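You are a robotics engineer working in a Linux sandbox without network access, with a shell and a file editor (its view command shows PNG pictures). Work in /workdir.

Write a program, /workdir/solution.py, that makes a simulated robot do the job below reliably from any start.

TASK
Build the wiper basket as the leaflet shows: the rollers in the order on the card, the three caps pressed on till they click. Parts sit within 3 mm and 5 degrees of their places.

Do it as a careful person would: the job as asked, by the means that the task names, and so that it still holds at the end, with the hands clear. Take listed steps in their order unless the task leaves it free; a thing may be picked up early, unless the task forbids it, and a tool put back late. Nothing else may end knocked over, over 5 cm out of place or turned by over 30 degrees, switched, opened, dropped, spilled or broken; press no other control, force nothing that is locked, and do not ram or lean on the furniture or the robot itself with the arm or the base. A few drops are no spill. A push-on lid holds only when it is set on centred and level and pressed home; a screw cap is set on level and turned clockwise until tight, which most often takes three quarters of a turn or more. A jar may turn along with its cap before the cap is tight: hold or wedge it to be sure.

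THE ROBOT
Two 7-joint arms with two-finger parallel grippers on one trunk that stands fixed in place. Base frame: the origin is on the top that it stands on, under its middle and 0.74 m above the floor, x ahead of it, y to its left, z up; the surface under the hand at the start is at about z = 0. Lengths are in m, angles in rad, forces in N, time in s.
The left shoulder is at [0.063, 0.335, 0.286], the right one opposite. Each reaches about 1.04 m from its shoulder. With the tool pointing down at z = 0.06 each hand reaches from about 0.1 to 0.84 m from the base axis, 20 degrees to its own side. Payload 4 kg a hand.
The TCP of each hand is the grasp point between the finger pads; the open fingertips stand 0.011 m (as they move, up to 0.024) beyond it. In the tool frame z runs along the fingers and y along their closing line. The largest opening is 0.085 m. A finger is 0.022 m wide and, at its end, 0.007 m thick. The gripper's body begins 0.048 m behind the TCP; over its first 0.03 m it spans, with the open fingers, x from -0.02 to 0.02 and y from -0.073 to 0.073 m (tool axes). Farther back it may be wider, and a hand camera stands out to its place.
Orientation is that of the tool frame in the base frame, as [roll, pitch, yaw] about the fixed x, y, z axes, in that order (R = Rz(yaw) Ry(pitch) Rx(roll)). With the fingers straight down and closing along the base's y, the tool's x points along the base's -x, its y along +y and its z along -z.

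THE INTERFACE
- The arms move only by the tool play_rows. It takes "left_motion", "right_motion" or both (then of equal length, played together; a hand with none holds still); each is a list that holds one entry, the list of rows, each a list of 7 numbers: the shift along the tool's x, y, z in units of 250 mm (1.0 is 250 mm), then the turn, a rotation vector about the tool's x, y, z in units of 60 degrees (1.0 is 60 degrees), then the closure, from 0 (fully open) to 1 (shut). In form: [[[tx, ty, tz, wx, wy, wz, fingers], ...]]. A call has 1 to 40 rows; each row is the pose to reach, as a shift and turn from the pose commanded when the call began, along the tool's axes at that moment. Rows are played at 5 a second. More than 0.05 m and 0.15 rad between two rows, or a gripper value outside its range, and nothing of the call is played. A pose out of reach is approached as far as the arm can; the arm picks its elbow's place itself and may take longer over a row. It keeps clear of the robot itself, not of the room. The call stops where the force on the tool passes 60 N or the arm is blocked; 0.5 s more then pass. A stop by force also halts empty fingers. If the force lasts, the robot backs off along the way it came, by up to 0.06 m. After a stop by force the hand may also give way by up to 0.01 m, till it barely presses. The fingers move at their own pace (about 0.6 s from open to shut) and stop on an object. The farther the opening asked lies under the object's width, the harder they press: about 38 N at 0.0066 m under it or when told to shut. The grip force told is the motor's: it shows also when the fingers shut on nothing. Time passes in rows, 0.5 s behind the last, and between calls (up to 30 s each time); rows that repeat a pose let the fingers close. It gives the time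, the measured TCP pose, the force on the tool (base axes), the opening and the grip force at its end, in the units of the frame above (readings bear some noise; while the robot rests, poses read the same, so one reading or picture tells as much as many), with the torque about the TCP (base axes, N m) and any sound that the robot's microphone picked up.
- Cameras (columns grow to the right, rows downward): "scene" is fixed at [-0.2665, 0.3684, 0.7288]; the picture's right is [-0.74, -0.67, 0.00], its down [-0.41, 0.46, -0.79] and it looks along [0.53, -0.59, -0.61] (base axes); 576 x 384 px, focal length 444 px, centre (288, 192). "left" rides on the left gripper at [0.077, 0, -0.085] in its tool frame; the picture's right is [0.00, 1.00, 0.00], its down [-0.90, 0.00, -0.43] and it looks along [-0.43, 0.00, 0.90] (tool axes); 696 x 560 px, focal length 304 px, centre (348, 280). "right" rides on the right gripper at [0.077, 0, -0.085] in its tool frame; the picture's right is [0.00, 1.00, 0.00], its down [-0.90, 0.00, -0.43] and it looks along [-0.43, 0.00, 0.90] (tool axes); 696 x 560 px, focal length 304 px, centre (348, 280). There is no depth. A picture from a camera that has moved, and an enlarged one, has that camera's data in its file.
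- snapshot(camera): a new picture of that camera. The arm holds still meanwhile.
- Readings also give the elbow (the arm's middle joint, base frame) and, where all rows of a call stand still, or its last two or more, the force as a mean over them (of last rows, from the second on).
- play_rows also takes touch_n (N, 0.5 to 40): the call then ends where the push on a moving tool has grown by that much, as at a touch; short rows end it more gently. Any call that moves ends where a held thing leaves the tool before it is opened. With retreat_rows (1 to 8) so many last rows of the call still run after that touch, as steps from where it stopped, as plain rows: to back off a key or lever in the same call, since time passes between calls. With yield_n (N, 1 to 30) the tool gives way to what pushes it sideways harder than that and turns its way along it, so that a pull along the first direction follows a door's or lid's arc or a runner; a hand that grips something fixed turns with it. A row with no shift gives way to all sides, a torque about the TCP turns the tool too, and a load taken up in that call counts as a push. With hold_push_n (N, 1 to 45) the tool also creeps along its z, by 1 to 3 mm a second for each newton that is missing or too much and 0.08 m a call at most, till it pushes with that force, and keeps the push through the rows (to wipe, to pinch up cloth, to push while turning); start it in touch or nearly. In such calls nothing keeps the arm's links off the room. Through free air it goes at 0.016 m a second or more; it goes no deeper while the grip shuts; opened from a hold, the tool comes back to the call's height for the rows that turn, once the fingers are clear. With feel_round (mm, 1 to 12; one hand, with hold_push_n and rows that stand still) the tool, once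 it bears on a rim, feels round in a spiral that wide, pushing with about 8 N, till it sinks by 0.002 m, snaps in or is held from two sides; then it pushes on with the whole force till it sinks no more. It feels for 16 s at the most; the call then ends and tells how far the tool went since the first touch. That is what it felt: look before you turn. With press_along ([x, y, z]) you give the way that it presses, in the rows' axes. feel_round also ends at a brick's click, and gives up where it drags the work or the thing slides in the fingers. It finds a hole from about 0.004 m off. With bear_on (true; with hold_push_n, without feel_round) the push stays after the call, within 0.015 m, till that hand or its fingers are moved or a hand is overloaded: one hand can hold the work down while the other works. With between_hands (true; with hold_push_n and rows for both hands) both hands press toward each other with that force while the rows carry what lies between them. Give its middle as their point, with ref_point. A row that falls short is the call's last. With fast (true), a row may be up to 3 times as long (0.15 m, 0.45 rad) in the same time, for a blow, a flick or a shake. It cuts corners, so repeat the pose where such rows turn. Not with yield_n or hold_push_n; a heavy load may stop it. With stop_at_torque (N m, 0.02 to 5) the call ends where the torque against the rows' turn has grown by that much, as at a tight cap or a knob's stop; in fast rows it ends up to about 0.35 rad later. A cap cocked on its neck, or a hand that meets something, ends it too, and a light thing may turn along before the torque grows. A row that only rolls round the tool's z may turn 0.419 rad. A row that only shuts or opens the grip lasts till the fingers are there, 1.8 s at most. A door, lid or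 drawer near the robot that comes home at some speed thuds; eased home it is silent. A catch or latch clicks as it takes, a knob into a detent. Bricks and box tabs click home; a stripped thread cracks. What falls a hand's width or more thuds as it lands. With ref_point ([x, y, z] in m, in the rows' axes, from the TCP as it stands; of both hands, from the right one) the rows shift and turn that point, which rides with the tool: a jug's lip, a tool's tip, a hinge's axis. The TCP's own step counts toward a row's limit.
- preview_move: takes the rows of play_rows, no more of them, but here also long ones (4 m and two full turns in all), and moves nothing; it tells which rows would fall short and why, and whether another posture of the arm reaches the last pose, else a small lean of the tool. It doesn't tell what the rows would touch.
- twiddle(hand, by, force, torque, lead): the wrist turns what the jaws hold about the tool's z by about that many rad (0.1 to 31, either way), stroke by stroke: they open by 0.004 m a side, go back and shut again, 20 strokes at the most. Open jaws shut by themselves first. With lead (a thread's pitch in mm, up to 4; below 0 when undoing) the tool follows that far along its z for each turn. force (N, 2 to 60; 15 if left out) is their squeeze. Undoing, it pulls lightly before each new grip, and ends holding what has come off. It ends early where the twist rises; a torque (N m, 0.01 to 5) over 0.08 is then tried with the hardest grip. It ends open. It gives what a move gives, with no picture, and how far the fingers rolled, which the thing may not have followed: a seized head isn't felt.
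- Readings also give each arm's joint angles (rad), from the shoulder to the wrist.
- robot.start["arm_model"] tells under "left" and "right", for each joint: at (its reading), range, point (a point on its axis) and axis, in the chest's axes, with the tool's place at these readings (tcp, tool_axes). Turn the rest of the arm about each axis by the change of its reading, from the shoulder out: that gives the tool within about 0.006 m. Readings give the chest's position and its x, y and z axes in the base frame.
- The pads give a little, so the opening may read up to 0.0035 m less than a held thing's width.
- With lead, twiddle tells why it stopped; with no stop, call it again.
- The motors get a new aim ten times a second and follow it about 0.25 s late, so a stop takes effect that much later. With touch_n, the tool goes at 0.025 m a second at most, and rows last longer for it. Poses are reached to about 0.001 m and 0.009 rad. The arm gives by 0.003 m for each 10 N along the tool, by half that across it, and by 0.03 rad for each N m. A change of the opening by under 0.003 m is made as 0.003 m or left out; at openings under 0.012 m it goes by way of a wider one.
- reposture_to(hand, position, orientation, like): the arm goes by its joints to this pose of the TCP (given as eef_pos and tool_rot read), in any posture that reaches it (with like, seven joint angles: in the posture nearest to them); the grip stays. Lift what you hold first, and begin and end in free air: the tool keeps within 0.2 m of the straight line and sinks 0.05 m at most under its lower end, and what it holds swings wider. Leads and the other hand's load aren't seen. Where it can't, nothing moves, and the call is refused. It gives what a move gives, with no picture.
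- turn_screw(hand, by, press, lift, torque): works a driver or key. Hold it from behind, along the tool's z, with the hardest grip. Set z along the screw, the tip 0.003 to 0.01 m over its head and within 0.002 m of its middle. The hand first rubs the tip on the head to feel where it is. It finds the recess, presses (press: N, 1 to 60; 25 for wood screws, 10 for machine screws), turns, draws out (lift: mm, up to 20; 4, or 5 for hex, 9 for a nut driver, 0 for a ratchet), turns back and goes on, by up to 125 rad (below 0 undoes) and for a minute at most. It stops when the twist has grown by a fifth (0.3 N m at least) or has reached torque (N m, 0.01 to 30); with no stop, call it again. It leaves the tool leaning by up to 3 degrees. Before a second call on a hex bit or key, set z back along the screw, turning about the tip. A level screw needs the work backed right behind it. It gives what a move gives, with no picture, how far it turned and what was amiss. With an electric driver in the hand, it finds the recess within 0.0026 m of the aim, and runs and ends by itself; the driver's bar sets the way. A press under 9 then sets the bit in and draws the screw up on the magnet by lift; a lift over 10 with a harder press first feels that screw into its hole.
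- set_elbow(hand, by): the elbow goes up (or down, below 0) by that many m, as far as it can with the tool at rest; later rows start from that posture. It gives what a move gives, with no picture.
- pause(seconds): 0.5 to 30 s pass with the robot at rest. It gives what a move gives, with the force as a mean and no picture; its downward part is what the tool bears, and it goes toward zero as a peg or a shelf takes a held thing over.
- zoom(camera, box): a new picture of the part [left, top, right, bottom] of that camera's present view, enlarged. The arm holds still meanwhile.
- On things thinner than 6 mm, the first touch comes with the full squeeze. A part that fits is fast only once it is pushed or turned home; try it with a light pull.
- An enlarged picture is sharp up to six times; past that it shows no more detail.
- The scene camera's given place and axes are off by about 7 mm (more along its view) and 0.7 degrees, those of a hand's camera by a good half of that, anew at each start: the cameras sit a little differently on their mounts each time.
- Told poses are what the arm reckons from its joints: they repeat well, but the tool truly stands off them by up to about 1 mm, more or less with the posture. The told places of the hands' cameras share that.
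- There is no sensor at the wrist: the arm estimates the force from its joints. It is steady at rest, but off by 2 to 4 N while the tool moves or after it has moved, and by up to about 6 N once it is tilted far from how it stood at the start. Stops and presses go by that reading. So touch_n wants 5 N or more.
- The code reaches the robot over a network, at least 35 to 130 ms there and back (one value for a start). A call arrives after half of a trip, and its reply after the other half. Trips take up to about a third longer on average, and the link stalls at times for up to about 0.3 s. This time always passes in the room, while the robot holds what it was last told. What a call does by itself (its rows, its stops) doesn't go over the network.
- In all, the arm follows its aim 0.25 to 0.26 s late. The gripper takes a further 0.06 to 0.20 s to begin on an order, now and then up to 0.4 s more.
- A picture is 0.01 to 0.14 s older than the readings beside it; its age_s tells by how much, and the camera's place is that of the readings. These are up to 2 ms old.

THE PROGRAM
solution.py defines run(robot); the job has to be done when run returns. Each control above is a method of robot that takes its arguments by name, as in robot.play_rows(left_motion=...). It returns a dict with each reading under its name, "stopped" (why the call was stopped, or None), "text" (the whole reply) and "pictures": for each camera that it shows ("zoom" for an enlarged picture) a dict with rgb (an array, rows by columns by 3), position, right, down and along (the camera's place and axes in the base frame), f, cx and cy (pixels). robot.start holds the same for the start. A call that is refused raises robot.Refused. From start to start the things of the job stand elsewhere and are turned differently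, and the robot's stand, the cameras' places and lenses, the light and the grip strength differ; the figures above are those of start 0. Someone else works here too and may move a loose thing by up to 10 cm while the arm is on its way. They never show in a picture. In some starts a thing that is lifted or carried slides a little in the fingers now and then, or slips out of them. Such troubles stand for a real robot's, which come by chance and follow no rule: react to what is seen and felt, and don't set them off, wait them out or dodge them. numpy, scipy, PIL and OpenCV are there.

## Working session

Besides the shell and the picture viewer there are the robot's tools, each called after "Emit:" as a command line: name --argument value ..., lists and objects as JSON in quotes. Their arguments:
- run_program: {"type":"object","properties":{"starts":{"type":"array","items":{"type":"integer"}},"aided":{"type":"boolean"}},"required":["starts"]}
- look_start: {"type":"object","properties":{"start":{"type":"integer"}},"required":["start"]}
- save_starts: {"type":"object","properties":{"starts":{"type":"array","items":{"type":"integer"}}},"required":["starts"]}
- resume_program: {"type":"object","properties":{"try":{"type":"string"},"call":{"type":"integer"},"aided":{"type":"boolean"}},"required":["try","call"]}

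Start 0 reads:
t: 0.0
left_eef_pos: [0.5433, -0.0087, 0.3359]
left_tool_rot: [-3.142, 0.0, -3.141]
left_wrist_force: [0.0, 0.0, 0.0]
left_moment: [0.0, 0.0, 0.0]
left_opening: 0.0853
left_gripper_force: 0.0
left_joint angles: [0.557, 0.733, -0.154, 0.698, 0.103, 1.716, 2.485]
left_elbow: [0.3009, 0.1859, 0.5991]
right_eef_pos: [0.4217, -0.45, 0.3675]
right_tool_rot: [-3.141, 0.002, -3.141]
right_wrist_force: [0.0, 0.0, 0.0]
right_moment: [0.0, 0.0, 0.0]
right_opening: 0.0853
right_gripper_force: 0.0
right_joint angles: [0.644, 0.302, 1.319, 1.517, -0.293, 1.548, -2.47]
right_elbow: [0.171, -0.2589, 0.6861]
chest position: [0.0002, -0.0001, 0.2857]
chest axes: [[1.0, 0.0, 0.0], [0.0, 1.0, 0.0], [0.0, 0.0, 1.0]]
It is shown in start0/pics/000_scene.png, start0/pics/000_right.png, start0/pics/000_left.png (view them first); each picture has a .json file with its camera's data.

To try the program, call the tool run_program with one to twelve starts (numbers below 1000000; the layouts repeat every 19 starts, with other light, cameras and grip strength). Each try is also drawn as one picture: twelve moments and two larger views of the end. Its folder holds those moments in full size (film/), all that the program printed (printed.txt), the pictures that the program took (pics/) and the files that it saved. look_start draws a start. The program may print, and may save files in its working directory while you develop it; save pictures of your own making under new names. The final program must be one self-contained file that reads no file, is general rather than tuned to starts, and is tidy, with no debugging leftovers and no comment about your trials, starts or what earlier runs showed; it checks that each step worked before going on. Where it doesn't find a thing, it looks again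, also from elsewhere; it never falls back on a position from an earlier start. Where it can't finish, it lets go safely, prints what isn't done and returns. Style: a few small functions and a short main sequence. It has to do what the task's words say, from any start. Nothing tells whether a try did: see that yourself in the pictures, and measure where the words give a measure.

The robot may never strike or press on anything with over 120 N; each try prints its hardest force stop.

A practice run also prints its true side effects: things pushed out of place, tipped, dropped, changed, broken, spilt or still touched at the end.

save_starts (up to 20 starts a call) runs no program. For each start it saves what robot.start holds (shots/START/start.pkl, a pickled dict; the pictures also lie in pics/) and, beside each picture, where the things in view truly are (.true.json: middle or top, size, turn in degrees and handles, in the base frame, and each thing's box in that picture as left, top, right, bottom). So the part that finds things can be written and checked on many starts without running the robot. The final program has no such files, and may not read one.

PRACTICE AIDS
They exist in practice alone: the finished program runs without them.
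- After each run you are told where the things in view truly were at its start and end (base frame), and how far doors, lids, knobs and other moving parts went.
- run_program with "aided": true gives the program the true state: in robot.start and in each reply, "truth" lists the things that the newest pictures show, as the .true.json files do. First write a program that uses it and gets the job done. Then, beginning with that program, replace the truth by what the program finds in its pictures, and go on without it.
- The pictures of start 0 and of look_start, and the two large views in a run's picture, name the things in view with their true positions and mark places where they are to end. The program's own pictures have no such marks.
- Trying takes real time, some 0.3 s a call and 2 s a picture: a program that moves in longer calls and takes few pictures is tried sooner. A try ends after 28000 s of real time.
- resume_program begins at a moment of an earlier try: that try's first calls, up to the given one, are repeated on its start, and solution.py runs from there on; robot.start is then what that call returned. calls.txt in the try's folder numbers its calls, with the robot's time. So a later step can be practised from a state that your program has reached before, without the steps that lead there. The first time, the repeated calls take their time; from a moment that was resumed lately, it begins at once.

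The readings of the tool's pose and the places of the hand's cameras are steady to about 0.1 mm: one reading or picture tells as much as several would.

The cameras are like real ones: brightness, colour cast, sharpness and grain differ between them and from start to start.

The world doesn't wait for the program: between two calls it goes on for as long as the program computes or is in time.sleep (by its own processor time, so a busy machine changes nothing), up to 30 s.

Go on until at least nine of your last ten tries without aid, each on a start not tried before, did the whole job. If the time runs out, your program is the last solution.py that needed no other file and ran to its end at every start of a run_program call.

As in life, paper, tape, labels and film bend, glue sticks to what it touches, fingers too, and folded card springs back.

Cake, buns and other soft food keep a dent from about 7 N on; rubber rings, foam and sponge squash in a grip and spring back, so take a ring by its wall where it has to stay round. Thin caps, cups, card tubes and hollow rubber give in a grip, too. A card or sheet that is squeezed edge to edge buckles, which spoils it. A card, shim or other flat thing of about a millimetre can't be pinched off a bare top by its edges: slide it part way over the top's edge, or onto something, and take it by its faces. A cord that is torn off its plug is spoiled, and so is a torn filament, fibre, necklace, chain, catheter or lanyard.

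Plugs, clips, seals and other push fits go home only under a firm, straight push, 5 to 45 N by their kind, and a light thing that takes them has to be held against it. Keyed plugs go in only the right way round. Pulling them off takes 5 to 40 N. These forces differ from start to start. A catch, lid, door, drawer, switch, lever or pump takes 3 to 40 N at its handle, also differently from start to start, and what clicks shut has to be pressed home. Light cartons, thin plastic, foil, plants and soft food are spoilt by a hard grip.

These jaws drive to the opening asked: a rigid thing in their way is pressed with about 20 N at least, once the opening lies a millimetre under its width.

```bash
cd /workdir; ls -laR . | head -50; cat start0/pics/*.json
```

```text
.:
total 16
drwxr-xr-x  4 agent agent 4096 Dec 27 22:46 .
drwxr-xr-x 22 root  root  4096 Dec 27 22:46 ..
drwxr-xr-x  2 agent agent 4096 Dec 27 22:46 pics
drwxr-xr-x  3 agent agent 4096 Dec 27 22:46 start0

./pics:
total 8
drwxr-xr-x 2 agent agent 4096 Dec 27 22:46 .
drwxr-xr-x 4 agent agent 4096 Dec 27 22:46 ..

./start0:
total 12
drwxr-xr-x 3 agent agent 4096 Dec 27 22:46 .
drwxr-xr-x 4 agent agent 4096 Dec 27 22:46 ..
drwxr-xr-x 2 agent agent 4096 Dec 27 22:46 pics

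./start0/pics:
total 1544
drwxr-xr-x 2 agent agent   4096 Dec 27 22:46 .
drwxr-xr-x 3 agent agent   4096 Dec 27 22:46 ..
-rw-r--r-- 1 agent agent    196 Jan  1  1970 000_left.json
-rw-r--r-- 1 agent agent 509474 Jan  1  1970 000_left.png
-rw-r--r-- 1 agent agent    198 Jan  1  1970 000_right.json
-rw-r--r-- 1 agent agent 654630 Jan  1  1970 000_right.png
-rw-r--r-- 1 agent agent    200 Jan  1  1970 000_scene.json
-rw-r--r-- 1 agent agent 389512 Jan  1  1970 000_scene.png
{"position": [0.4669, -0.009, 0.4204], "right": [-0.0007, 1.0, -0.001], "down": [0.9029, 0.0011, 0.4299], "along": [0.4299, -0.0007, -0.9029], "f": 303.7, "cx": 348.0, "cy": 280.0, "age_s": 0.038}{"position": [0.3442, -0.4494, 0.4525], "right": [-0.0001, 1.0, -0.0012], "down": [0.9025, 0.0006, 0.4307], "along": [0.4307, -0.0011, -0.9025], "f": 303.7, "cx": 348.0, "cy": 280.0, "age_s": 0.036}{"position": [-0.2665, 0.3684, 0.7288], "right": [-0.7431, -0.6692, 0.0], "down": [-0.4109, 0.4563, -0.7892], "along": [0.5281, -0.5865, -0.6141], "f": 444.2, "cx": 288.0, "cy": 192.0, "age_s": 0.033}
```

View /workdir/start0/pics/000_scene.png

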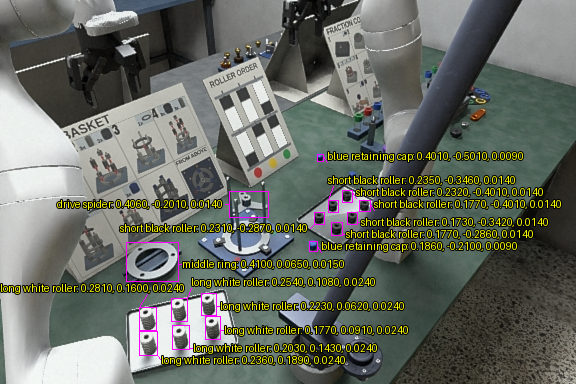

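View /workdir/start0/pics/000_right.png

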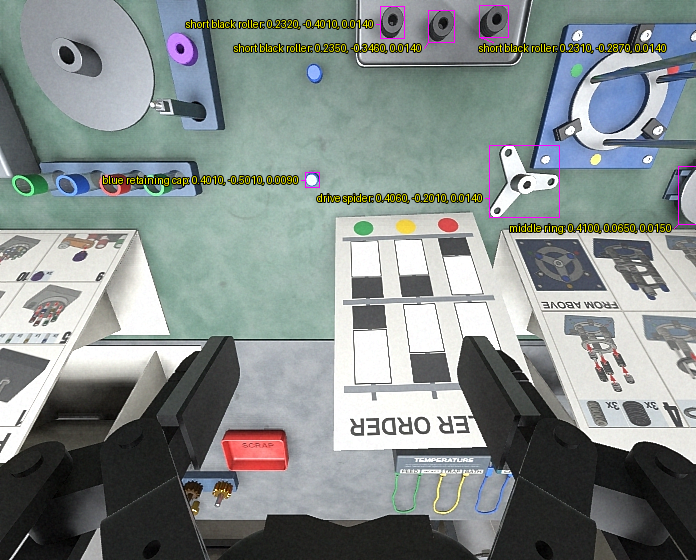

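View /workdir/start0/pics/000_left.png

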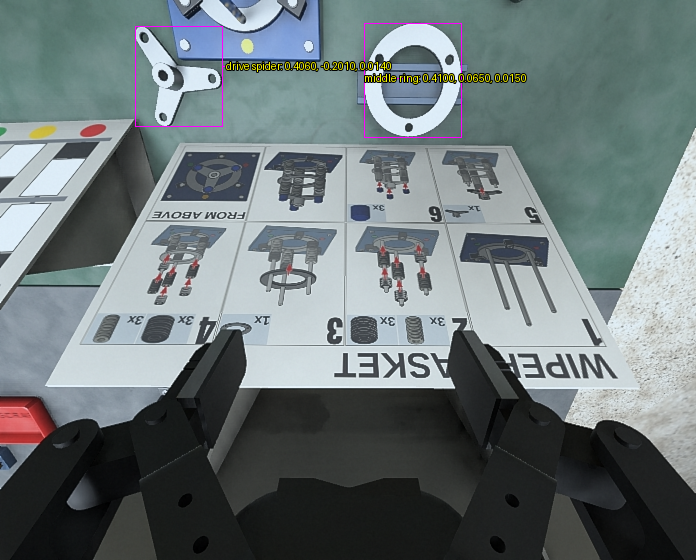

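Emit:
save_starts --starts '[0,1,2,3,4,5,6,7,8,9,10,11,12,13,14,15,16,17,18]'

```text
shots/0: start.pkl, pics/000_scene.true.json, pics/000_right.true.json, pics/000_left.true.json
shots/1: start.pkl, pics/000_scene.true.json, pics/000_right.true.json, pics/000_left.true.json
shots/2: start.pkl, pics/000_scene.true.json, pics/000_right.true.json, pics/000_left.true.json
shots/3: start.pkl, pics/000_scene.true.json, pics/000_right.true.json, pics/000_left.true.json
shots/4: start.pkl, pics/000_scene.true.json, pics/000_right.true.json, pics/000_left.true.json
shots/5: start.pkl, pics/000_scene.true.json, pics/000_right.true.json, pics/000_left.true.json
shots/6: start.pkl, pics/000_scene.true.json, pics/000_right.true.json, pics/000_left.true.json
shots/7: start.pkl, pics/000_scene.true.json, pics/000_right.true.json, pics/000_left.true.json
shots/8: start.pkl, pics/000_scene.true.json, pics/000_right.true.json, pics/000_left.true.json
shots/9: start.pkl, pics/000_scene.true.json, pics/000_right.true.json, pics/000_left.true.json
shots/10: start.pkl, pics/000_scene.true.json, pics/000_right.true.json, pics/000_left.true.json
shots/11: start.pkl, pics/000_scene.true.json, pics/000_right.true.json, pics/000_left.true.json
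shots/12: start.pkl, pics/000_scene.true.json, pics/000_right.true.json, pics/000_left.true.json
shots/13: start.pkl, pics/000_scene.true.json, pics/000_right.true.json, pics/000_left.true.json
shots/14: start.pkl, pics/000_scene.true.json, pics/000_right.true.json, pics/000_left.true.json
shots/15: start.pkl, pics/000_scene.true.json, pics/000_right.true.json, pics/000_left.true.json
shots/16: start.pkl, pics/000_scene.true.json, pics/000_right.true.json, pics/000_left.true.json
shots/17: start.pkl, pics/000_scene.true.json, pics/000_right.true.json, pics/000_left.true.json
shots/18: start.pkl, pics/000_scene.true.json, pics/000_right.true.json, pics/000_left.true.json
```

```bash
cd /workdir; ls -R shots | head -30; nproc; free -g; python3 -c "import cv2, scipy, numpy; print(cv2.__version__, scipy.__version__, numpy.__version__)"; python3 --version; pip list 2>/dev/null
```

```text
shots:
0
1
10
11
12
13
14
15
16
17
18
2
3
4
5
6
7
8
9

shots/0:
pics
start.pkl

shots/0/pics:
000_left.json
000_left.png
000_left.true.json
000_right.json
2
               total        used        free      shared  buff/cache   available
Mem:               3           0           3           0           0           3
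Swap:              0           0           0
4.12.0 1.16.1 2.3.5
Python 3.13.15
```

```bash
cd /workdir; cat shots/0/pics/000_scene.true.json; echo; cat shots/0/pics/000_right.true.json; echo; python3 -c "
import pickle
d=pickle.load(open('shots/0/start.pkl','rb'))
for k,v in d.items():
    if k=='pictures':
        for c,p in v.items(): print(c,{a:(b if a!='rgb' else b.shape) for a,b in p.items()})
    else: print(k,':',v)
"
```

```text
{"time_s": 0.0, "things": [{"name": "short black roller", "centre": [0.177, -0.286, 0.014], "size": [0.024, 0.023, 0.02], "yaw": -90.0, "tilt": 0, "foot_top_z": [0.004, 0.024], "box": [331, 222, 342, 235]}, {"name": "long white roller", "centre": [0.236, 0.189, 0.024], "size": [0.024, 0.023, 0.04], "yaw": -121.0, "tilt": 0, "foot_top_z": [0.004, 0.044], "box": [139, 331, 157, 355]}, {"name": "long white roller", "centre": [0.203, 0.143, 0.024], "size": [0.024, 0.023, 0.04], "yaw": -121.0, "tilt": 0, "foot_top_z": [0.004, 0.044], "box": [172, 325, 189, 349]}, {"name": "short black roller", "centre": [0.173, -0.342, 0.014], "size": [0.024, 0.023, 0.02], "yaw": -90.0, "tilt": 0, "foot_top_z": [0.004, 0.024], "box": [347, 212, 357, 224]}, {"name": "long white roller", "centre": [0.177, 0.091, 0.024], "size": [0.024, 0.023, 0.04], "yaw": -121.0, "tilt": 0, "foot_top_z": [0.004, 0.044], "box": [205, 316, 220, 339]}, {"name": "short black roller", "centre": [0.177, -0.401, 0.014], "size": [0.024, 0.023, 0.02], "yaw": -90.0, "tilt": 0, "foot_top_z": [0.004, 0.024], "box": [359, 200, 370, 211]}, {"name": "long white roller", "centre": [0.281, 0.16, 0.024], "size": [0.024, 0.023, 0.04], "yaw": -121.0, "tilt": 0, "foot_top_z": [0.004, 0.044], "box": [139, 307, 156, 330]}, {"name": "short black roller", "centre": [0.231, -0.287, 0.014], "size": [0.024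, 0.023, 0.02], "yaw": -90.0, "tilt": 0, "foot_top_z": [0.004, 0.024], "box": [314, 212, 324, 224]}, {"name": "short black roller", "centre": [0.235, -0.346, 0.014], "size": [0.024, 0.023, 0.02], "yaw": -90.0, "tilt": 0, "foot_top_z": [0.004, 0.024], "box": [328, 200, 338, 212]}, {"name": "long white roller", "centre": [0.254, 0.108, 0.024], "size": [0.024, 0.023, 0.04], "yaw": -121.0, "tilt": 0, "foot_top_z": [0.004, 0.044], "box": [171, 298, 187, 321]}, {"name": "long white roller", "centre": [0.223, 0.062, 0.024], "size": [0.024, 0.023, 0.04], "yaw": -121.0, "tilt": 0, "foot_top_z": [0.004, 0.044], "box": [201, 293, 216, 315]}, {"name": "short black roller", "centre": [0.232, -0.401, 0.014], "size": [0.024, 0.023, 0.02], "yaw": -90.0, "tilt": 0, "foot_top_z": [0.004, 0.024], "box": [342, 190, 352, 202]}, {"name": "middle ring", "centre": [0.41, 0.065, 0.015], "size": [0.11, 0.11, 0.006], "yaw": -90.0, "tilt": 0, "foot_top_z": [0.012, 0.018], "box": [126, 242, 178, 281]}, {"name": "drive spider", "centre": [0.406, -0.201, 0.014], "size": [0.098, 0.088, 0.028], "yaw": 1.0, "tilt": 0, "foot_top_z": [0.0, 0.028], "box": [229, 191, 268, 217]}, {"name": "blue retaining cap", "centre": [0.186, -0.21, 0.009], "size": [0.018, 0.018, 0.017], "yaw": -67.0, "tilt": 0, "foot_top_z": [0.0, 0.017], "box": [309, 241, 317, 251]}, {"name": "blue retaining cap", "centre": [0.401, -0.501, 0.009], "size": [0.018, 0.018, 0.017], "yaw": 0.0, "tilt": 0, "foot_top_z": [0.0, 0.017], "box": [317, 154, 323, 161]}]}
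{"time_s": 0.0, "things": [{"name": "short black roller", "centre": [0.177, -0.286, 0.014], "size": [0.024, 0.023, 0.02], "yaw": -90.0, "tilt": 0, "foot_top_z": [0.004, 0.024]}, {"name": "long white roller", "centre": [0.236, 0.189, 0.024], "size": [0.024, 0.023, 0.04], "yaw": -121.0, "tilt": 0, "foot_top_z": [0.004, 0.044]}, {"name": "long white roller", "centre": [0.203, 0.143, 0.024], "size": [0.024, 0.023, 0.04], "yaw": -121.0, "tilt": 0, "foot_top_z": [0.004, 0.044]}, {"name": "short black roller", "centre": [0.173, -0.342, 0.014], "size": [0.024, 0.023, 0.02], "yaw": -90.0, "tilt": 0, "foot_top_z": [0.004, 0.024]}, {"name": "long white roller", "centre": [0.177, 0.091, 0.024], "size": [0.024, 0.023, 0.04], "yaw": -121.0, "tilt": 0, "foot_top_z": [0.004, 0.044]}, {"name": "short black roller", "centre": [0.177, -0.401, 0.014], "size": [0.024, 0.023, 0.02], "yaw": -90.0, "tilt": 0, "foot_top_z": [0.004, 0.024]}, {"name": "long white roller", "centre": [0.281, 0.16, 0.024], "size": [0.024, 0.023, 0.04], "yaw": -121.0, "tilt": 0, "foot_top_z": [0.004, 0.044]}, {"name": "short black roller", "centre": [0.231, -0.287, 0.014], "size": [0.024, 0.023, 0.02], "yaw": -90.0, "tilt": 0, "foot_top_z": [0.004, 0.024], "box": [479, 5, 508, 37]}, {"name": "short black roller", "centre": [0.235, -0.346, 0.014], "size": [0.024, 0.023, 0.02], "yaw": -90.0, "tilt": 0, "foot_top_z": [0.004, 0.024], "box": [428, 10, 454, 42]}, {"name": "long white roller", "centre": [0.254, 0.108, 0.024], "size": [0.024, 0.023, 0.04], "yaw": -121.0, "tilt": 0, "foot_top_z": [0.004, 0.044]}, {"name": "long white roller", "centre": [0.223, 0.062, 0.024], "size": [0.024, 0.023, 0.04], "yaw": -121.0, "tilt": 0, "foot_top_z": [0.004, 0.044]}, {"name": "short black roller", "centre": [0.232, -0.401, 0.014], "size":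 [0.024, 0.023, 0.02], "yaw": -90.0, "tilt": 0, "foot_top_z": [0.004, 0.024], "box": [380, 6, 404, 38]}, {"name": "middle ring", "centre": [0.41, 0.065, 0.015], "size": [0.11, 0.11, 0.006], "yaw": -90.0, "tilt": 0, "foot_top_z": [0.012, 0.018], "box": [678, 166, 696, 224]}, {"name": "drive spider", "centre": [0.406, -0.201, 0.014], "size": [0.098, 0.088, 0.028], "yaw": 1.0, "tilt": 0, "foot_top_z": [0.0, 0.028], "box": [489, 145, 559, 217]}, {"name": "blue retaining cap", "centre": [0.186, -0.21, 0.009], "size": [0.018, 0.018, 0.017], "yaw": -67.0, "tilt": 0, "foot_top_z": [0.0, 0.017]}, {"name": "blue retaining cap", "centre": [0.401, -0.501, 0.009], "size": [0.018, 0.018, 0.017], "yaw": 0.0, "tilt": 0, "foot_top_z": [0.0, 0.017], "box": [305, 172, 319, 187]}]}
stopped : None
text : t: 0.0
left_eef_pos: [0.5433, -0.0087, 0.3359]
left_tool_rot: [-3.142, 0.0, -3.141]
left_wrist_force: [0.0, 0.0, 0.0]
left_moment: [0.0, 0.0, 0.0]
left_opening: 0.0853
left_gripper_force: 0.0
left_joint angles: [0.557, 0.733, -0.154, 0.698, 0.103, 1.716, 2.485]
left_elbow: [0.3009, 0.1859, 0.5991]
right_eef_pos: [0.4217, -0.45, 0.3675]
right_tool_rot: [-3.141, 0.002, -3.141]
right_wrist_force: [0.0, 0.0, 0.0]
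right_moment: [0.0, 0.0, 0.0]
right_opening: 0.0853
right_gripper_force: 0.0
right_joint angles: [0.644, 0.302, 1.319, 1.517, -0.293, 1.548, -2.47]
right_elbow: [0.171, -0.2589, 0.6861]
chest position: [0.0002, -0.0001, 0.2857]
chest axes: [[1.0, 0.0, 0.0], [0.0, 1.0, 0.0], [0.0, 0.0, 1.0]]
t : 0.0
left_eef_pos : [0.5433, -0.0087, 0.3359]
left_tool_rot : [-3.142, 0.0, -3.141]
left_wrist_force : [0.0, 0.0, 0.0]
left_moment : [0.0, 0.0, 0.0]
left_opening : 0.0853
left_gripper_force : 0.0
left_joint angles : [0.557, 0.733, -0.154, 0.698, 0.103, 1.716, 2.485]
left_elbow : [0.3009, 0.1859, 0.5991]
right_eef_pos : [0.4217, -0.45, 0.3675]
right_tool_rot : [-3.141, 0.002, -3.141]
right_wrist_force : [0.0, 0.0, 0.0]
right_moment : [0.0, 0.0, 0.0]
right_opening : 0.0853
right_gripper_force : 0.0
right_joint angles : [0.644, 0.302, 1.319, 1.517, -0.293, 1.548, -2.47]
right_elbow : [0.171, -0.2589, 0.6861]
chest position : [0.0002, -0.0001, 0.2857]
chest axes : [[1.0, 0.0, 0.0], [0.0, 1.0, 0.0], [0.0, 0.0, 1.0]]
scene {'position': array([-0.2665,  0.3684,  0.7288]), 'right': array([-0.7431, -0.6692,  0.    ]), 'down': array([-0.4109,  0.4563, -0.7892]), 'along': array([ 0.5281, -0.5865, -0.6141]), 'f': 444.2, 'cx': 288.0, 'cy': 192.0, 'age_s': 0.033, 'rgb': (384, 576, 3)}
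right {'position': array([ 0.3442, -0.4494,  0.4525]), 'right': array([-1.0e-04,  1.0e+00, -1.2e-03]), 'down': array([9.025e-01, 6.000e-04, 4.307e-01]), 'along': array([ 0.4307, -0.0011, -0.9025]), 'f': 303.7, 'cx': 348.0, 'cy': 280.0, 'age_s': 0.036, 'rgb': (560, 696, 3)}
left {'position': array([ 0.4669, -0.009 ,  0.4204]), 'right': array([-7.e-04,  1.e+00, -1.e-03]), 'down': array([0.9029, 0.0011, 0.4299]), 'along': array([ 4.299e-01, -7.000e-04, -9.029e-01]), 'f': 303.7, 'cx': 348.0, 'cy': 280.0, 'age_s': 0.038, 'rgb': (560, 696, 3)}
arm_model : {'left': {'at': [0.55676, 0.73234, -0.15324, 0.69831, 0.1028, 1.71583, 2.485], 'range': [[-3.05433, 3.05433], [-2.19911, 2.19911], [-3.05433, 3.05433], [0.03491, 2.53073], [-3.05433, 3.05433], [-2.04204, 2.04204], [-3.05433, 3.05433]], 'point': [[0.06, 0.33, -0.1283], [0.0628, 0.3346, 0.0], [0.1856, 0.2657, 0.1565], [0.3011, 0.1864, 0.3136], [0.4606, 0.0556, 0.3444], [0.5435, -0.0085, 0.3598], [0.5434, -0.0087, 0.1923]], 'axis': [[0.0, 0.0, -1.0], [0.5284, 0.849, 0.0], [0.5676, -0.3533, 0.7437], [0.6186, 0.779, -0.1021], [0.784, -0.6036, 0.1448], [0.6101, 0.7923, -0.0005], [-0.0001, -0.0006, -1.0]], 'slides': [False, False, False, False, False, False, False], 'tcp': [0.5434, -0.0088, 0.0503], 'tool_axes': [[-1.0, -0.0004, 0.0001], [-0.0004, 1.0, -0.0006], [-0.0001, -0.0006, -1.0]]}, 'right': {'at': [0.64368, 0.30281, 1.31999, 1.51617, -0.29322, 1.54776, -2.46999], 'range': [[-3.05433, 3.05433], [-2.19911, 2.19911], [-3.05433, 3.05433], [0.03491, 2.53073], [-3.05433, 3.05433], [-2.04204, 2.04204], [-3.05433, 3.05433]], 'point': [[0.06, -0.33, -0.1283], [0.0632, -0.3343, 0.0], [0.1172, -0.3018, 0.2008], [0.1712, -0.2593, 0.3998], [0.3381, -0.3842, 0.3935], [0.4211, -0.4499, 0.3912], [0.4214, -0.4499, 0.2237]], 'axis': [[0.0, 0.0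, 1.0], [-0.6001, 0.7999, 0.0], [-0.2385, -0.1789, -0.9545], [0.5908, 0.7534, -0.2888], [-0.7827, 0.622, 0.0217], [0.6222, 0.7829, 0.0001], [-0.0011, 0.0007, 1.0]], 'slides': [False, False, False, False, False, False, False], 'tcp': [0.4215, -0.45, 0.0817], 'tool_axes': [[-1.0, 0.0, -0.0011], [0.0, 1.0, -0.0007], [0.0011, -0.0007, -1.0]]}}
```

```bash
cd /workdir; mkdir -p v; python3 -c "
from PIL import Image, ImageDraw
for g in range(0,19,6):
    im=Image.new('RGB',(576*3,384*2))
    for i in range(g,min(g+6,19)):
        a=Image.open(f'shots/{i}/pics/000_scene.png'); ImageDraw.Draw(a).text((5,5),str(i),fill=(255,0,0))
        im.paste(a,((i-g)%3*576,(i-g)//3*384))
    im.save(f'v/scenes{g}.png')
"
```

```text
(no output)
```

View /workdir/v/scenes0.png

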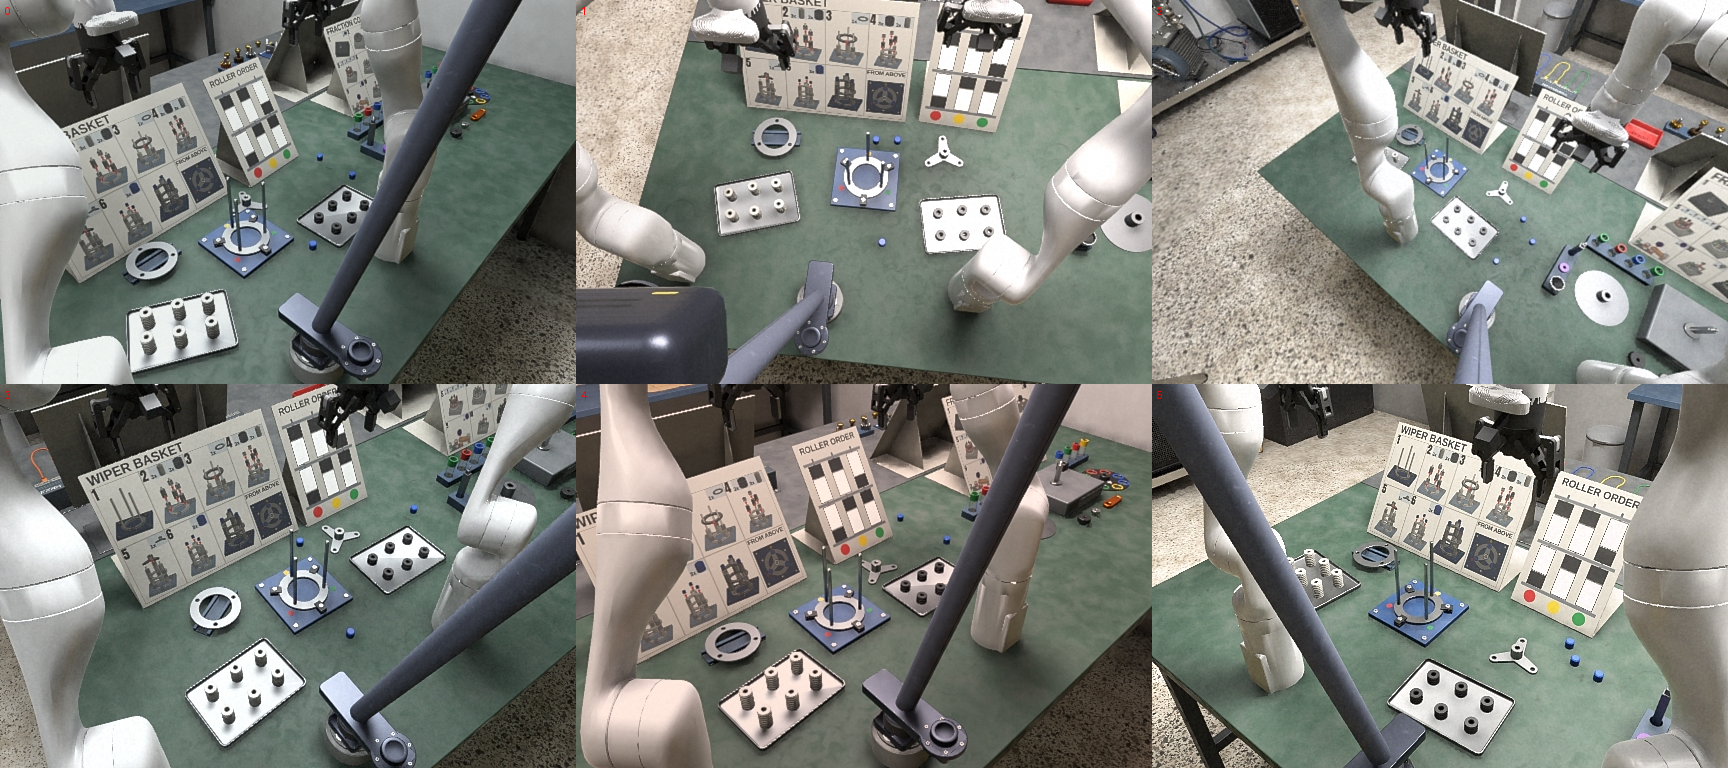

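View /workdir/v/scenes6.png

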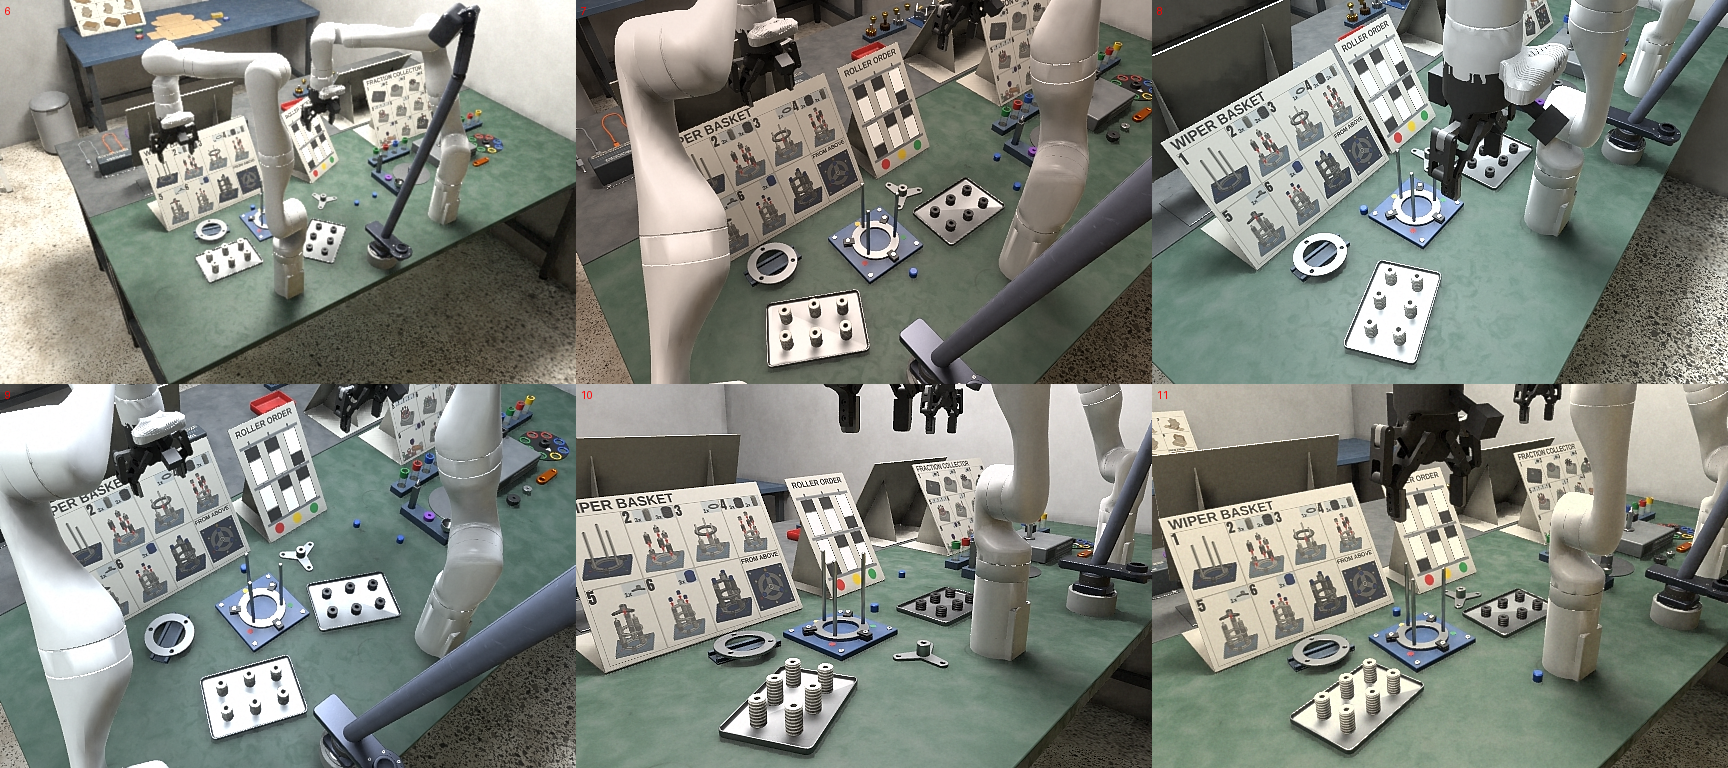

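View /workdir/v/scenes12.png

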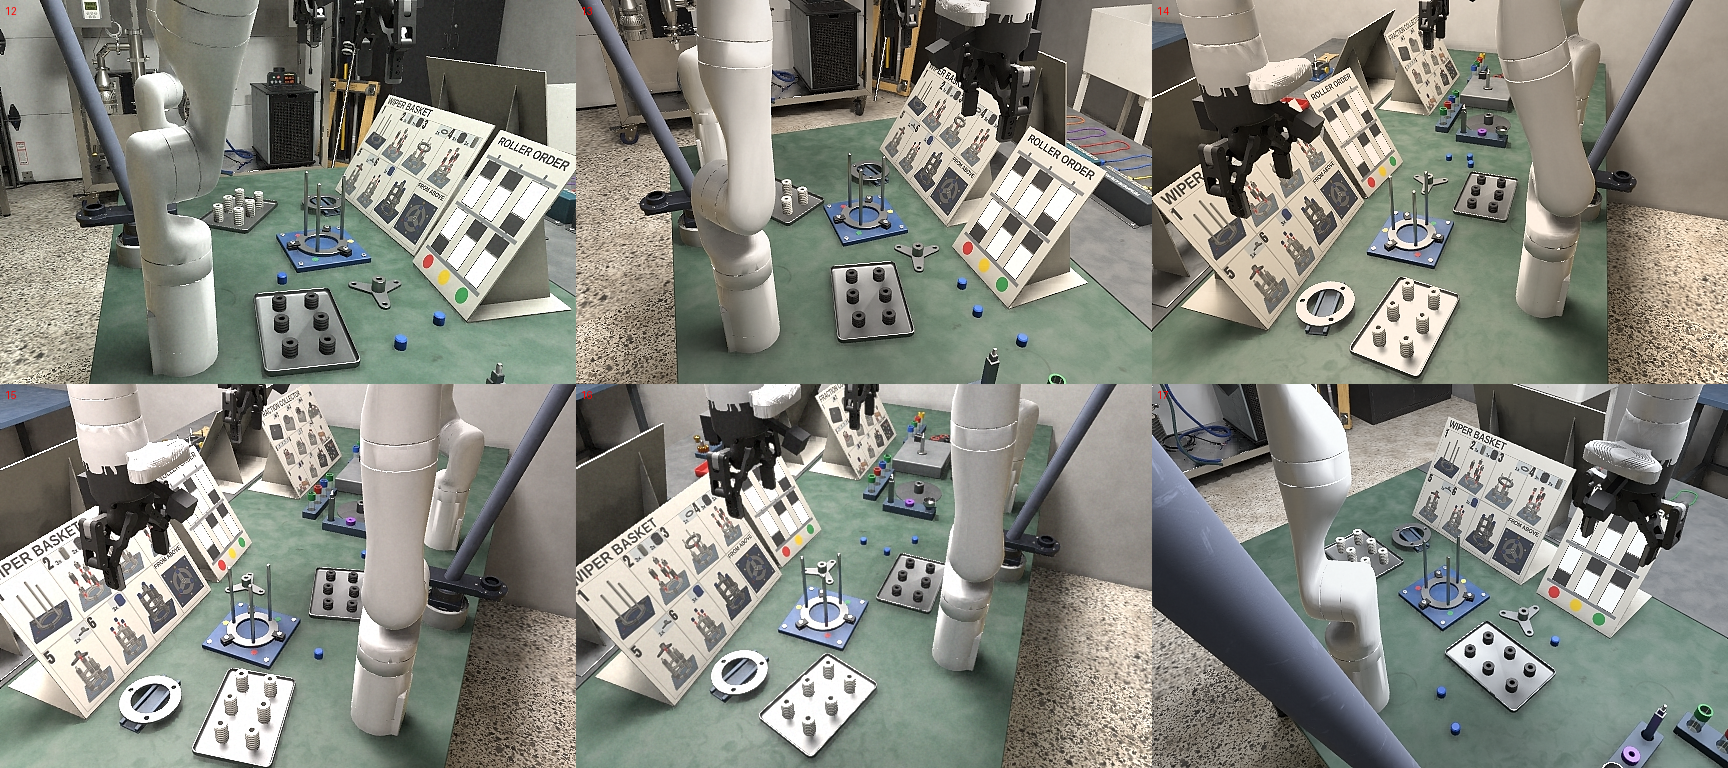

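```bash
cd /workdir; python3 -c "
import json,pickle,collections
for i in range(19):
    T=json.load(open(f'shots/{i}/pics/000_scene.true.json'))['things']
    d=pickle.load(open(f'shots/{i}/start.pkl','rb'))
    print('==',i, d['left_eef_pos'],d['right_eef_pos'],d['chest position'], d['left_tool_rot'], d['right_tool_rot'])
    g=collections.defaultdict(list)
    for t in T: g[t['name']].append(t)
    for n,l in g.items():
        import numpy as np
        if 'roller' in n: print('  ',n,len(l),np.round(np.mean([t['centre'] for t in l],0),3),l[0]['size'],l[0]['yaw'],l[0]['foot_top_z'])
        else: print('  ',n,[ (t['centre'],t['yaw']) for t in l],l[0]['size'],l[0]['foot_top_z'])
"
```

```text
== 0 [0.5433, -0.0087, 0.3359] [0.4217, -0.45, 0.3675] [0.0002, -0.0001, 0.2857] [-3.142, 0.0, -3.141] [-3.141, 0.002, -3.141]
   short black roller 6 [ 0.204 -0.344  0.014] [0.024, 0.023, 0.02] -90.0 [0.004, 0.024]
   long white roller 6 [0.229 0.125 0.024] [0.024, 0.023, 0.04] -121.0 [0.004, 0.044]
   middle ring [([0.41, 0.065, 0.015], -90.0)] [0.11, 0.11, 0.006] [0.012, 0.018]
   drive spider [([0.406, -0.201, 0.014], 1.0)] [0.098, 0.088, 0.028] [0.0, 0.028]
   blue retaining cap [([0.186, -0.21, 0.009], -67.0), ([0.401, -0.501, 0.009], 0.0)] [0.018, 0.018, 0.017] [0.0, 0.017]
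== 1 [0.3554, 0.1231, 0.3949] [0.4782, -0.2585, 0.3361] [-0.0001, 0.0001, 0.2857] [-3.142, 0.0, -3.141] [3.141, 0.002, -3.141]
   short black roller 6 [ 0.218 -0.312  0.014] [0.024, 0.023, 0.02] -80.0 [0.004, 0.024]
   long white roller 6 [0.219 0.19  0.024] [0.024, 0.023, 0.04] -72.0 [0.004, 0.044]
   middle ring [([0.398, 0.172, 0.015], -86.0)] [0.11, 0.11, 0.006] [0.012, 0.018]
   drive spider [([0.406, -0.258, 0.014], -84.0)] [0.098, 0.088, 0.028] [0.0, 0.028]
   blue retaining cap [([0.151, -0.124, 0.009], 89.0), ([0.422, -0.14, 0.009], 74.0)] [0.018, 0.018, 0.017] [0.0, 0.017]
== 2 [0.3648, 0.5102, 0.4133] [0.3758, 0.0228, 0.3229] [0.0, -0.0, 0.2858] [-3.142, 0.0, 3.141] [-3.142, 0.0, -3.141]
   short black roller 6 [0.192 0.178 0.014] [0.024, 0.023, 0.02] -95.0 [0.004, 0.024]
   long white roller 6 [0.214 0.597 0.024] [0.024, 0.023, 0.04] -83.0 [0.004, 0.044]
   middle ring [([0.372, 0.585, 0.015], -81.0)] [0.11, 0.11, 0.006] [0.012, 0.018]
   drive spider [([0.39, 0.152, 0.014], -77.0)] [0.098, 0.088, 0.028] [0.0, 0.028]
   blue retaining cap [([0.335, 0.037, 0.009], 24.0), ([0.284, -0.025, 0.009], -110.0)] [0.018, 0.018, 0.017] [0.0, 0.017]
== 3 [0.5392, 0.0689, 0.3481] [0.3717, -0.2709, 0.3209] [0.0001, -0.0, 0.2858] [3.142, 0.0, -3.14] [3.14, 0.001, 3.14]
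   short black roller 6 [ 0.264 -0.363  0.014] [0.024, 0.023, 0.02] -90.0 [0.004, 0.024]
   long white roller 6 [0.186 0.106 0.024] [0.024, 0.023, 0.04] -85.0 [0.004, 0.044]
   middle ring [([0.381, 0.062, 0.015], -59.0)] [0.11, 0.11, 0.006] [0.012, 0.018]
   drive spider [([0.411, -0.293, 0.014], -82.0)] [0.098, 0.088, 0.028] [0.0, 0.028]
   blue retaining cap [([0.166, -0.135, 0.009], -79.0), ([0.44, -0.205, 0.009], 59.0)] [0.018, 0.018, 0.017] [0.0, 0.017]
== 4 [0.4557, -0.0562, 0.4174] [0.487, -0.4486, 0.3138] [-0.0, 0.0, 0.2858] [3.14, 0.002, 3.14] [-3.14, 0.002, 3.142]
   short black roller 6 [ 0.255 -0.351  0.014] [0.024, 0.023, 0.02] -91.0 [0.004, 0.024]
   long white roller 6 [0.21  0.093 0.024] [0.024, 0.023, 0.04] -85.0 [0.004, 0.044]
   middle ring [([0.383, 0.096, 0.015], -94.0)] [0.11, 0.11, 0.006] [0.012, 0.018]
   drive spider [([0.395, -0.294, 0.014], -84.0)] [0.098, 0.088, 0.028] [0.0, 0.028]
   blue retaining cap [([0.356, -0.523, 0.009], -32.0), ([0.521, -0.514, 0.009], -106.0)] [0.018, 0.018, 0.017] [0.0, 0.017]
== 5 [0.3743, 0.5392, 0.3423] [0.3745, 0.0382, 0.3686] [0.0, -0.0, 0.2858] [-3.142, 0.0, -3.141] [3.14, 0.0, 3.14]
   short black roller 6 [0.2   0.022 0.014] [0.024, 0.023, 0.02] -85.0 [0.004, 0.024]
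   long white roller 6 [0.296 0.499 0.024] [0.024, 0.023, 0.04] -98.0 [0.004, 0.044]
   middle ring [([0.45, 0.446, 0.015], -86.0)] [0.11, 0.11, 0.006] [0.012, 0.018]
   drive spider [([0.385, -0.006, 0.014], -75.0)] [0.098, 0.088, 0.028] [0.0, 0.028]
   blue retaining cap [([0.431, -0.108, 0.009], 89.0), ([0.468, -0.078, 0.009], -94.0)] [0.018, 0.018, 0.017] [0.0, 0.017]
== 6 [0.3871, 0.5224, 0.3806] [0.3764, 0.0073, 0.3321] [0.0001, -0.0, 0.2857] [-3.142, 0.0, 3.142] [3.14, 0.0, 3.14]
   short black roller 6 [0.175 0.124 0.014] [0.024, 0.023, 0.02] -50.0 [0.004, 0.024]
   long white roller 6 [0.26  0.441 0.024] [0.024, 0.023, 0.04] -93.0 [0.004, 0.044]
   middle ring [([0.417, 0.43, 0.015], -104.0)] [0.11, 0.11, 0.006] [0.012, 0.018]
   drive spider [([0.369, -0.006, 0.014], -77.0)] [0.098, 0.088, 0.028] [0.0, 0.028]
   blue retaining cap [([0.455, 0.244, 0.009], -109.0), ([0.275, -0.191, 0.009], -143.0)] [0.018, 0.018, 0.017] [0.0, 0.017]
== 7 [0.5423, -0.0343, 0.3316] [0.4313, -0.4553, 0.35] [-0.0001, -0.0001, 0.2858] [3.141, 0.0, -3.141] [-3.141, 0.002, -3.142]
   short black roller 6 [ 0.258 -0.345  0.014] [0.024, 0.023, 0.02] -90.0 [0.004, 0.024]
   long white roller 6 [0.222 0.106 0.024] [0.024, 0.023, 0.04] -119.0 [0.004, 0.044]
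   middle ring [([0.405, 0.097, 0.015], -92.0)] [0.11, 0.11, 0.006] [0.012, 0.018]
   drive spider [([0.399, -0.273, 0.014], -83.0)] [0.098, 0.088, 0.028] [0.0, 0.028]
   blue retaining cap [([0.192, -0.13, 0.009], -120.0), ([0.323, -0.569, 0.009], -44.0)] [0.018, 0.018, 0.017] [0.0, 0.017]
== 8 [0.0619, 0.6759, 0.4111] [0.3715, 0.0579, 0.3436] [-0.0002, 0.0001, 0.2858] [3.141, 0.0, 3.142] [-3.142, 0.0, 3.141]
   short black roller 6 [0.261 0.221 0.014] [0.024, 0.023, 0.02] -92.0 [0.004, 0.024]
   long white roller 6 [0.189 0.706 0.024] [0.024, 0.023, 0.04] -69.0 [0.004, 0.044]
   middle ring [([0.393, 0.701, 0.015], -96.0)] [0.11, 0.11, 0.006] [0.012, 0.018]
   drive spider [([0.409, 0.313, 0.014], -87.0)] [0.098, 0.088, 0.028] [0.0, 0.028]
   blue retaining cap [([0.385, 0.078, 0.009], -139.0), ([0.407, 0.552, 0.009], 9.0)] [0.018, 0.018, 0.017] [0.0, 0.017]
== 9 [0.5429, 0.0221, 0.3181] [0.445, -0.4168, 0.3251] [0.0001, -0.0, 0.2856] [3.141, 0.0, 3.141] [-3.14, 0.0, -3.138]
   short black roller 6 [ 0.249 -0.254  0.014] [0.024, 0.023, 0.02] -116.0 [0.004, 0.024]
   long white roller 6 [0.202 0.071 0.024] [0.024, 0.023, 0.04] -111.0 [0.004, 0.044]
   middle ring [([0.429, 0.133, 0.015], -54.0)] [0.11, 0.11, 0.006] [0.012, 0.018]
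   drive spider [([0.424, -0.246, 0.014], 78.0)] [0.098, 0.088, 0.028] [0.0, 0.028]
   blue retaining cap [([0.314, -0.486, 0.009], -140.0), ([0.427, -0.437, 0.009], 140.0)] [0.018, 0.018, 0.017] [0.0, 0.017]
== 10 [0.0624, 0.6769, 0.4023] [0.37, 0.0709, 0.3808] [0.0001, 0.0001, 0.2856] [-3.141, 0.0, 3.141] [3.14, 0.004, 3.141]
   short black roller 6 [0.244 0.209 0.014] [0.024, 0.023, 0.02] -92.0 [0.004, 0.024]
   long white roller 6 [0.181 0.714 0.024] [0.024, 0.023, 0.04] -66.0 [0.004, 0.044]
   middle ring [([0.389, 0.646, 0.015], -99.0)] [0.11, 0.11, 0.006] [0.012, 0.018]
   drive spider [([0.127, 0.45, 0.014], 83.0)] [0.098, 0.088, 0.028] [0.0, 0.028]
   blue retaining cap [([0.454, 0.094, 0.009], 81.0), ([0.347, 0.334, 0.009], 24.0)] [0.018, 0.018, 0.017] [0.0, 0.017]
== 11 [0.0615, 0.6761, 0.3847] [0.3693, 0.071, 0.4101] [0.0001, -0.0001, 0.2859] [3.14, 0.0, -3.142] [3.141, -0.002, 3.141]
   short black roller 6 [0.263 0.249 0.014] [0.024, 0.023, 0.02] -92.0 [0.004, 0.024]
   long white roller 6 [0.228 0.689 0.024] [0.024, 0.023, 0.04] -76.0 [0.004, 0.044]
   middle ring [([0.402, 0.66, 0.015], -95.0)] [0.11, 0.11, 0.006] [0.012, 0.018]
   drive spider [([0.407, 0.284, 0.014], -81.0)] [0.098, 0.088, 0.028] [0.0, 0.028]
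   blue retaining cap [([0.069, 0.409, 0.009], -34.0), ([0.436, 0.447, 0.009], 38.0)] [0.018, 0.018, 0.017] [0.0, 0.017]
== 12 [0.3705, 0.0672, 0.4197] [0.3527, -0.2951, 0.3887] [0.0, -0.0001, 0.2859] [3.141, 0.0, -3.142] [3.142, 0.0, -3.142]
   short black roller 6 [ 0.238 -0.319  0.014] [0.024, 0.023, 0.02] -97.0 [0.004, 0.024]
   long white roller 6 [0.228 0.164 0.024] [0.024, 0.023, 0.04] -127.0 [0.004, 0.044]
   middle ring [([0.446, 0.159, 0.015], -86.0)] [0.11, 0.11, 0.006] [0.012, 0.018]
   drive spider [([0.413, -0.249, 0.014], -72.0)] [0.098, 0.088, 0.028] [0.0, 0.028]
   blue retaining cap [([0.455, -0.362, 0.009], -1.0), ([0.367, -0.398, 0.009], 26.0)] [0.018, 0.018, 0.017] [0.0, 0.017]
== 13 [0.4598, 0.0085, 0.4014] [0.4102, -0.4257, 0.3945] [-0.0, 0.0, 0.2857] [-3.14, 0.0, 3.142] [3.142, 0.0, 3.14]
   short black roller 6 [ 0.28  -0.324  0.014] [0.024, 0.023, 0.02] -102.0 [0.004, 0.024]
   long white roller 3 [0.216 0.054 0.024] [0.024, 0.023, 0.04] -56.0 [0.004, 0.044]
   middle ring [([0.447, 0.131, 0.015], -76.0)] [0.11, 0.11, 0.006] [0.012, 0.018]
   drive spider [([0.435, -0.229, 0.014], -81.0)] [0.098, 0.088, 0.028] [0.0, 0.028]
   blue retaining cap [([0.466, -0.346, 0.009], 18.0), ([0.456, -0.422, 0.009], -129.0), ([0.492, -0.507, 0.009], 155.0)] [0.018, 0.018, 0.017] [0.0, 0.017]
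   leaflet [([0.624, 0.052, 0.133], -90.0)] [0.42, 0.193, 0.265] [0.0, 0.265]
   square post [([0.37, -0.585, 0.062], -90.0)] [0.014, 0.014, 0.116] [0.004, 0.12]
== 14 [0.4234, 0.585, 0.3557] [0.3762, 0.0012, 0.3923] [0.0, -0.0, 0.2858] [-3.142, 0.0, 3.141] [-3.141, 0.0, 3.141]
   short black roller 6 [0.231 0.013 0.014] [0.024, 0.023, 0.02] -90.0 [0.004, 0.024]
   long white roller 6 [0.286 0.463 0.024] [0.024, 0.023, 0.04] -96.0 [0.004, 0.044]
   middle ring [([0.449, 0.471, 0.015], -79.0)] [0.11, 0.11, 0.006] [0.012, 0.018]
   drive spider [([0.405, -0.007, 0.014], -115.0)] [0.098, 0.088, 0.028] [0.0, 0.028]
   blue retaining cap [([0.307, -0.126, 0.009], 53.0), ([0.378, -0.146, 0.009], 12.0)] [0.018, 0.018, 0.017] [0.0, 0.017]
== 15 [0.3648, 0.51, 0.3501] [0.4592, 0.0309, 0.3713] [0.0, 0.0, 0.2858] [-3.141, 0.0, 3.142] [-3.141, 0.0, 3.14]
   short black roller 6 [0.234 0.017 0.014] [0.024, 0.023, 0.02] -74.0 [0.004, 0.024]
   long white roller 6 [0.268 0.427 0.024] [0.024, 0.023, 0.04] -79.0 [0.004, 0.044]
   middle ring [([0.441, 0.474, 0.015], -91.0)] [0.11, 0.11, 0.006] [0.012, 0.018]
   drive spider [([0.445, 0.081, 0.014], 78.0)] [0.098, 0.088, 0.028] [0.0, 0.028]
   blue retaining cap [([0.207, 0.234, 0.009], 6.0), ([0.232, -0.169, 0.009], 136.0)] [0.018, 0.018, 0.017] [0.0, 0.017]
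== 16 [0.3825, 0.4966, 0.4011] [0.3688, 0.0741, 0.377] [0.0001, 0.0001, 0.2858] [3.142, 0.0, 3.142] [3.141, 0.0, 3.142]
   short black roller 6 [0.204 0.137 0.014] [0.024, 0.023, 0.02] -90.0 [0.004, 0.024]
   long white roller 6 [0.274 0.542 0.024] [0.024, 0.023, 0.04] -107.0 [0.004, 0.044]
   middle ring [([0.448, 0.544, 0.015], -102.0)] [0.11, 0.11, 0.006] [0.012, 0.018]
   drive spider [([0.445, 0.184, 0.014], -71.0)] [0.098, 0.088, 0.028] [0.0, 0.028]
   blue retaining cap [([0.382, 0.02, 0.009], 119.0), ([0.305, 0.043, 0.009], -123.0)] [0.018, 0.018, 0.017] [0.0, 0.017]
== 17 [0.1692, 0.6626, 0.4087] [0.3687, 0.0723, 0.361] [-0.0, -0.0002, 0.2859] [-3.141, 0.0, 3.14] [3.141, 0.0, 3.141]
   short black roller 6 [0.308 0.205 0.014] [0.024, 0.023, 0.02] -90.0 [0.004, 0.024]
   long white roller 6 [0.303 0.689 0.024] [0.024, 0.023, 0.04] -90.0 [0.004, 0.044]
   middle ring [([0.452, 0.664, 0.015], -99.0)] [0.11, 0.11, 0.006] [0.012, 0.018]
   drive spider [([0.455, 0.254, 0.014], -91.0)] [0.098, 0.088, 0.028] [0.0, 0.028]
   blue retaining cap [([0.439, 0.161, 0.009], 121.0), ([0.138, 0.158, 0.009], -68.0)] [0.018, 0.018, 0.017] [0.0, 0.017]
== 18 [0.4543, -0.0647, 0.37] [0.461, -0.5223, 0.3652] [-0.0, -0.0001, 0.2856] [-3.14, 0.0, 3.139] [3.142, 0.0, -3.142]
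   short black roller 6 [ 0.197 -0.336  0.014] [0.024, 0.023, 0.02] -87.0 [0.004, 0.024]
   long white roller 6 [0.19  0.053 0.024] [0.024, 0.023, 0.04] -129.0 [0.004, 0.044]
   middle ring [([0.382, 0.116, 0.015], -96.0)] [0.11, 0.11, 0.006] [0.012, 0.018]
   drive spider [([0.393, -0.347, 0.014], -72.0)] [0.098, 0.088, 0.028] [0.0, 0.028]
   blue retaining cap [([0.258, -0.52, 0.009], -130.0), ([0.393, -0.544, 0.009], -170.0)] [0.018, 0.018, 0.017] [0.0, 0.017]
```

```bash
cd /workdir; cat > solution.py <<'E'
def run(robot):
    print(robot.start.get('truth'))
    for box in [(340,140,560,250),(130,140,350,250),(330,215,640,390),(60,215,370,390),(130,0,330,140),(340,10,480,140)]:
        r=robot.zoom(camera='left',box=list(box))
        p=r['pictures']['zoom']
        print(r['text'], p['rgb'].shape, p['f'],p['cx'],p['cy'])
    r=robot.zoom(camera='right',box=[520,10,696,180])
    r=robot.zoom(camera='right',box=[320,200,520,460])
    r=robot.zoom(camera='scene',box=[190,170,310,290])
    print(r.keys()); print(r.get('truth'))
E
```

```text
(no output)
```

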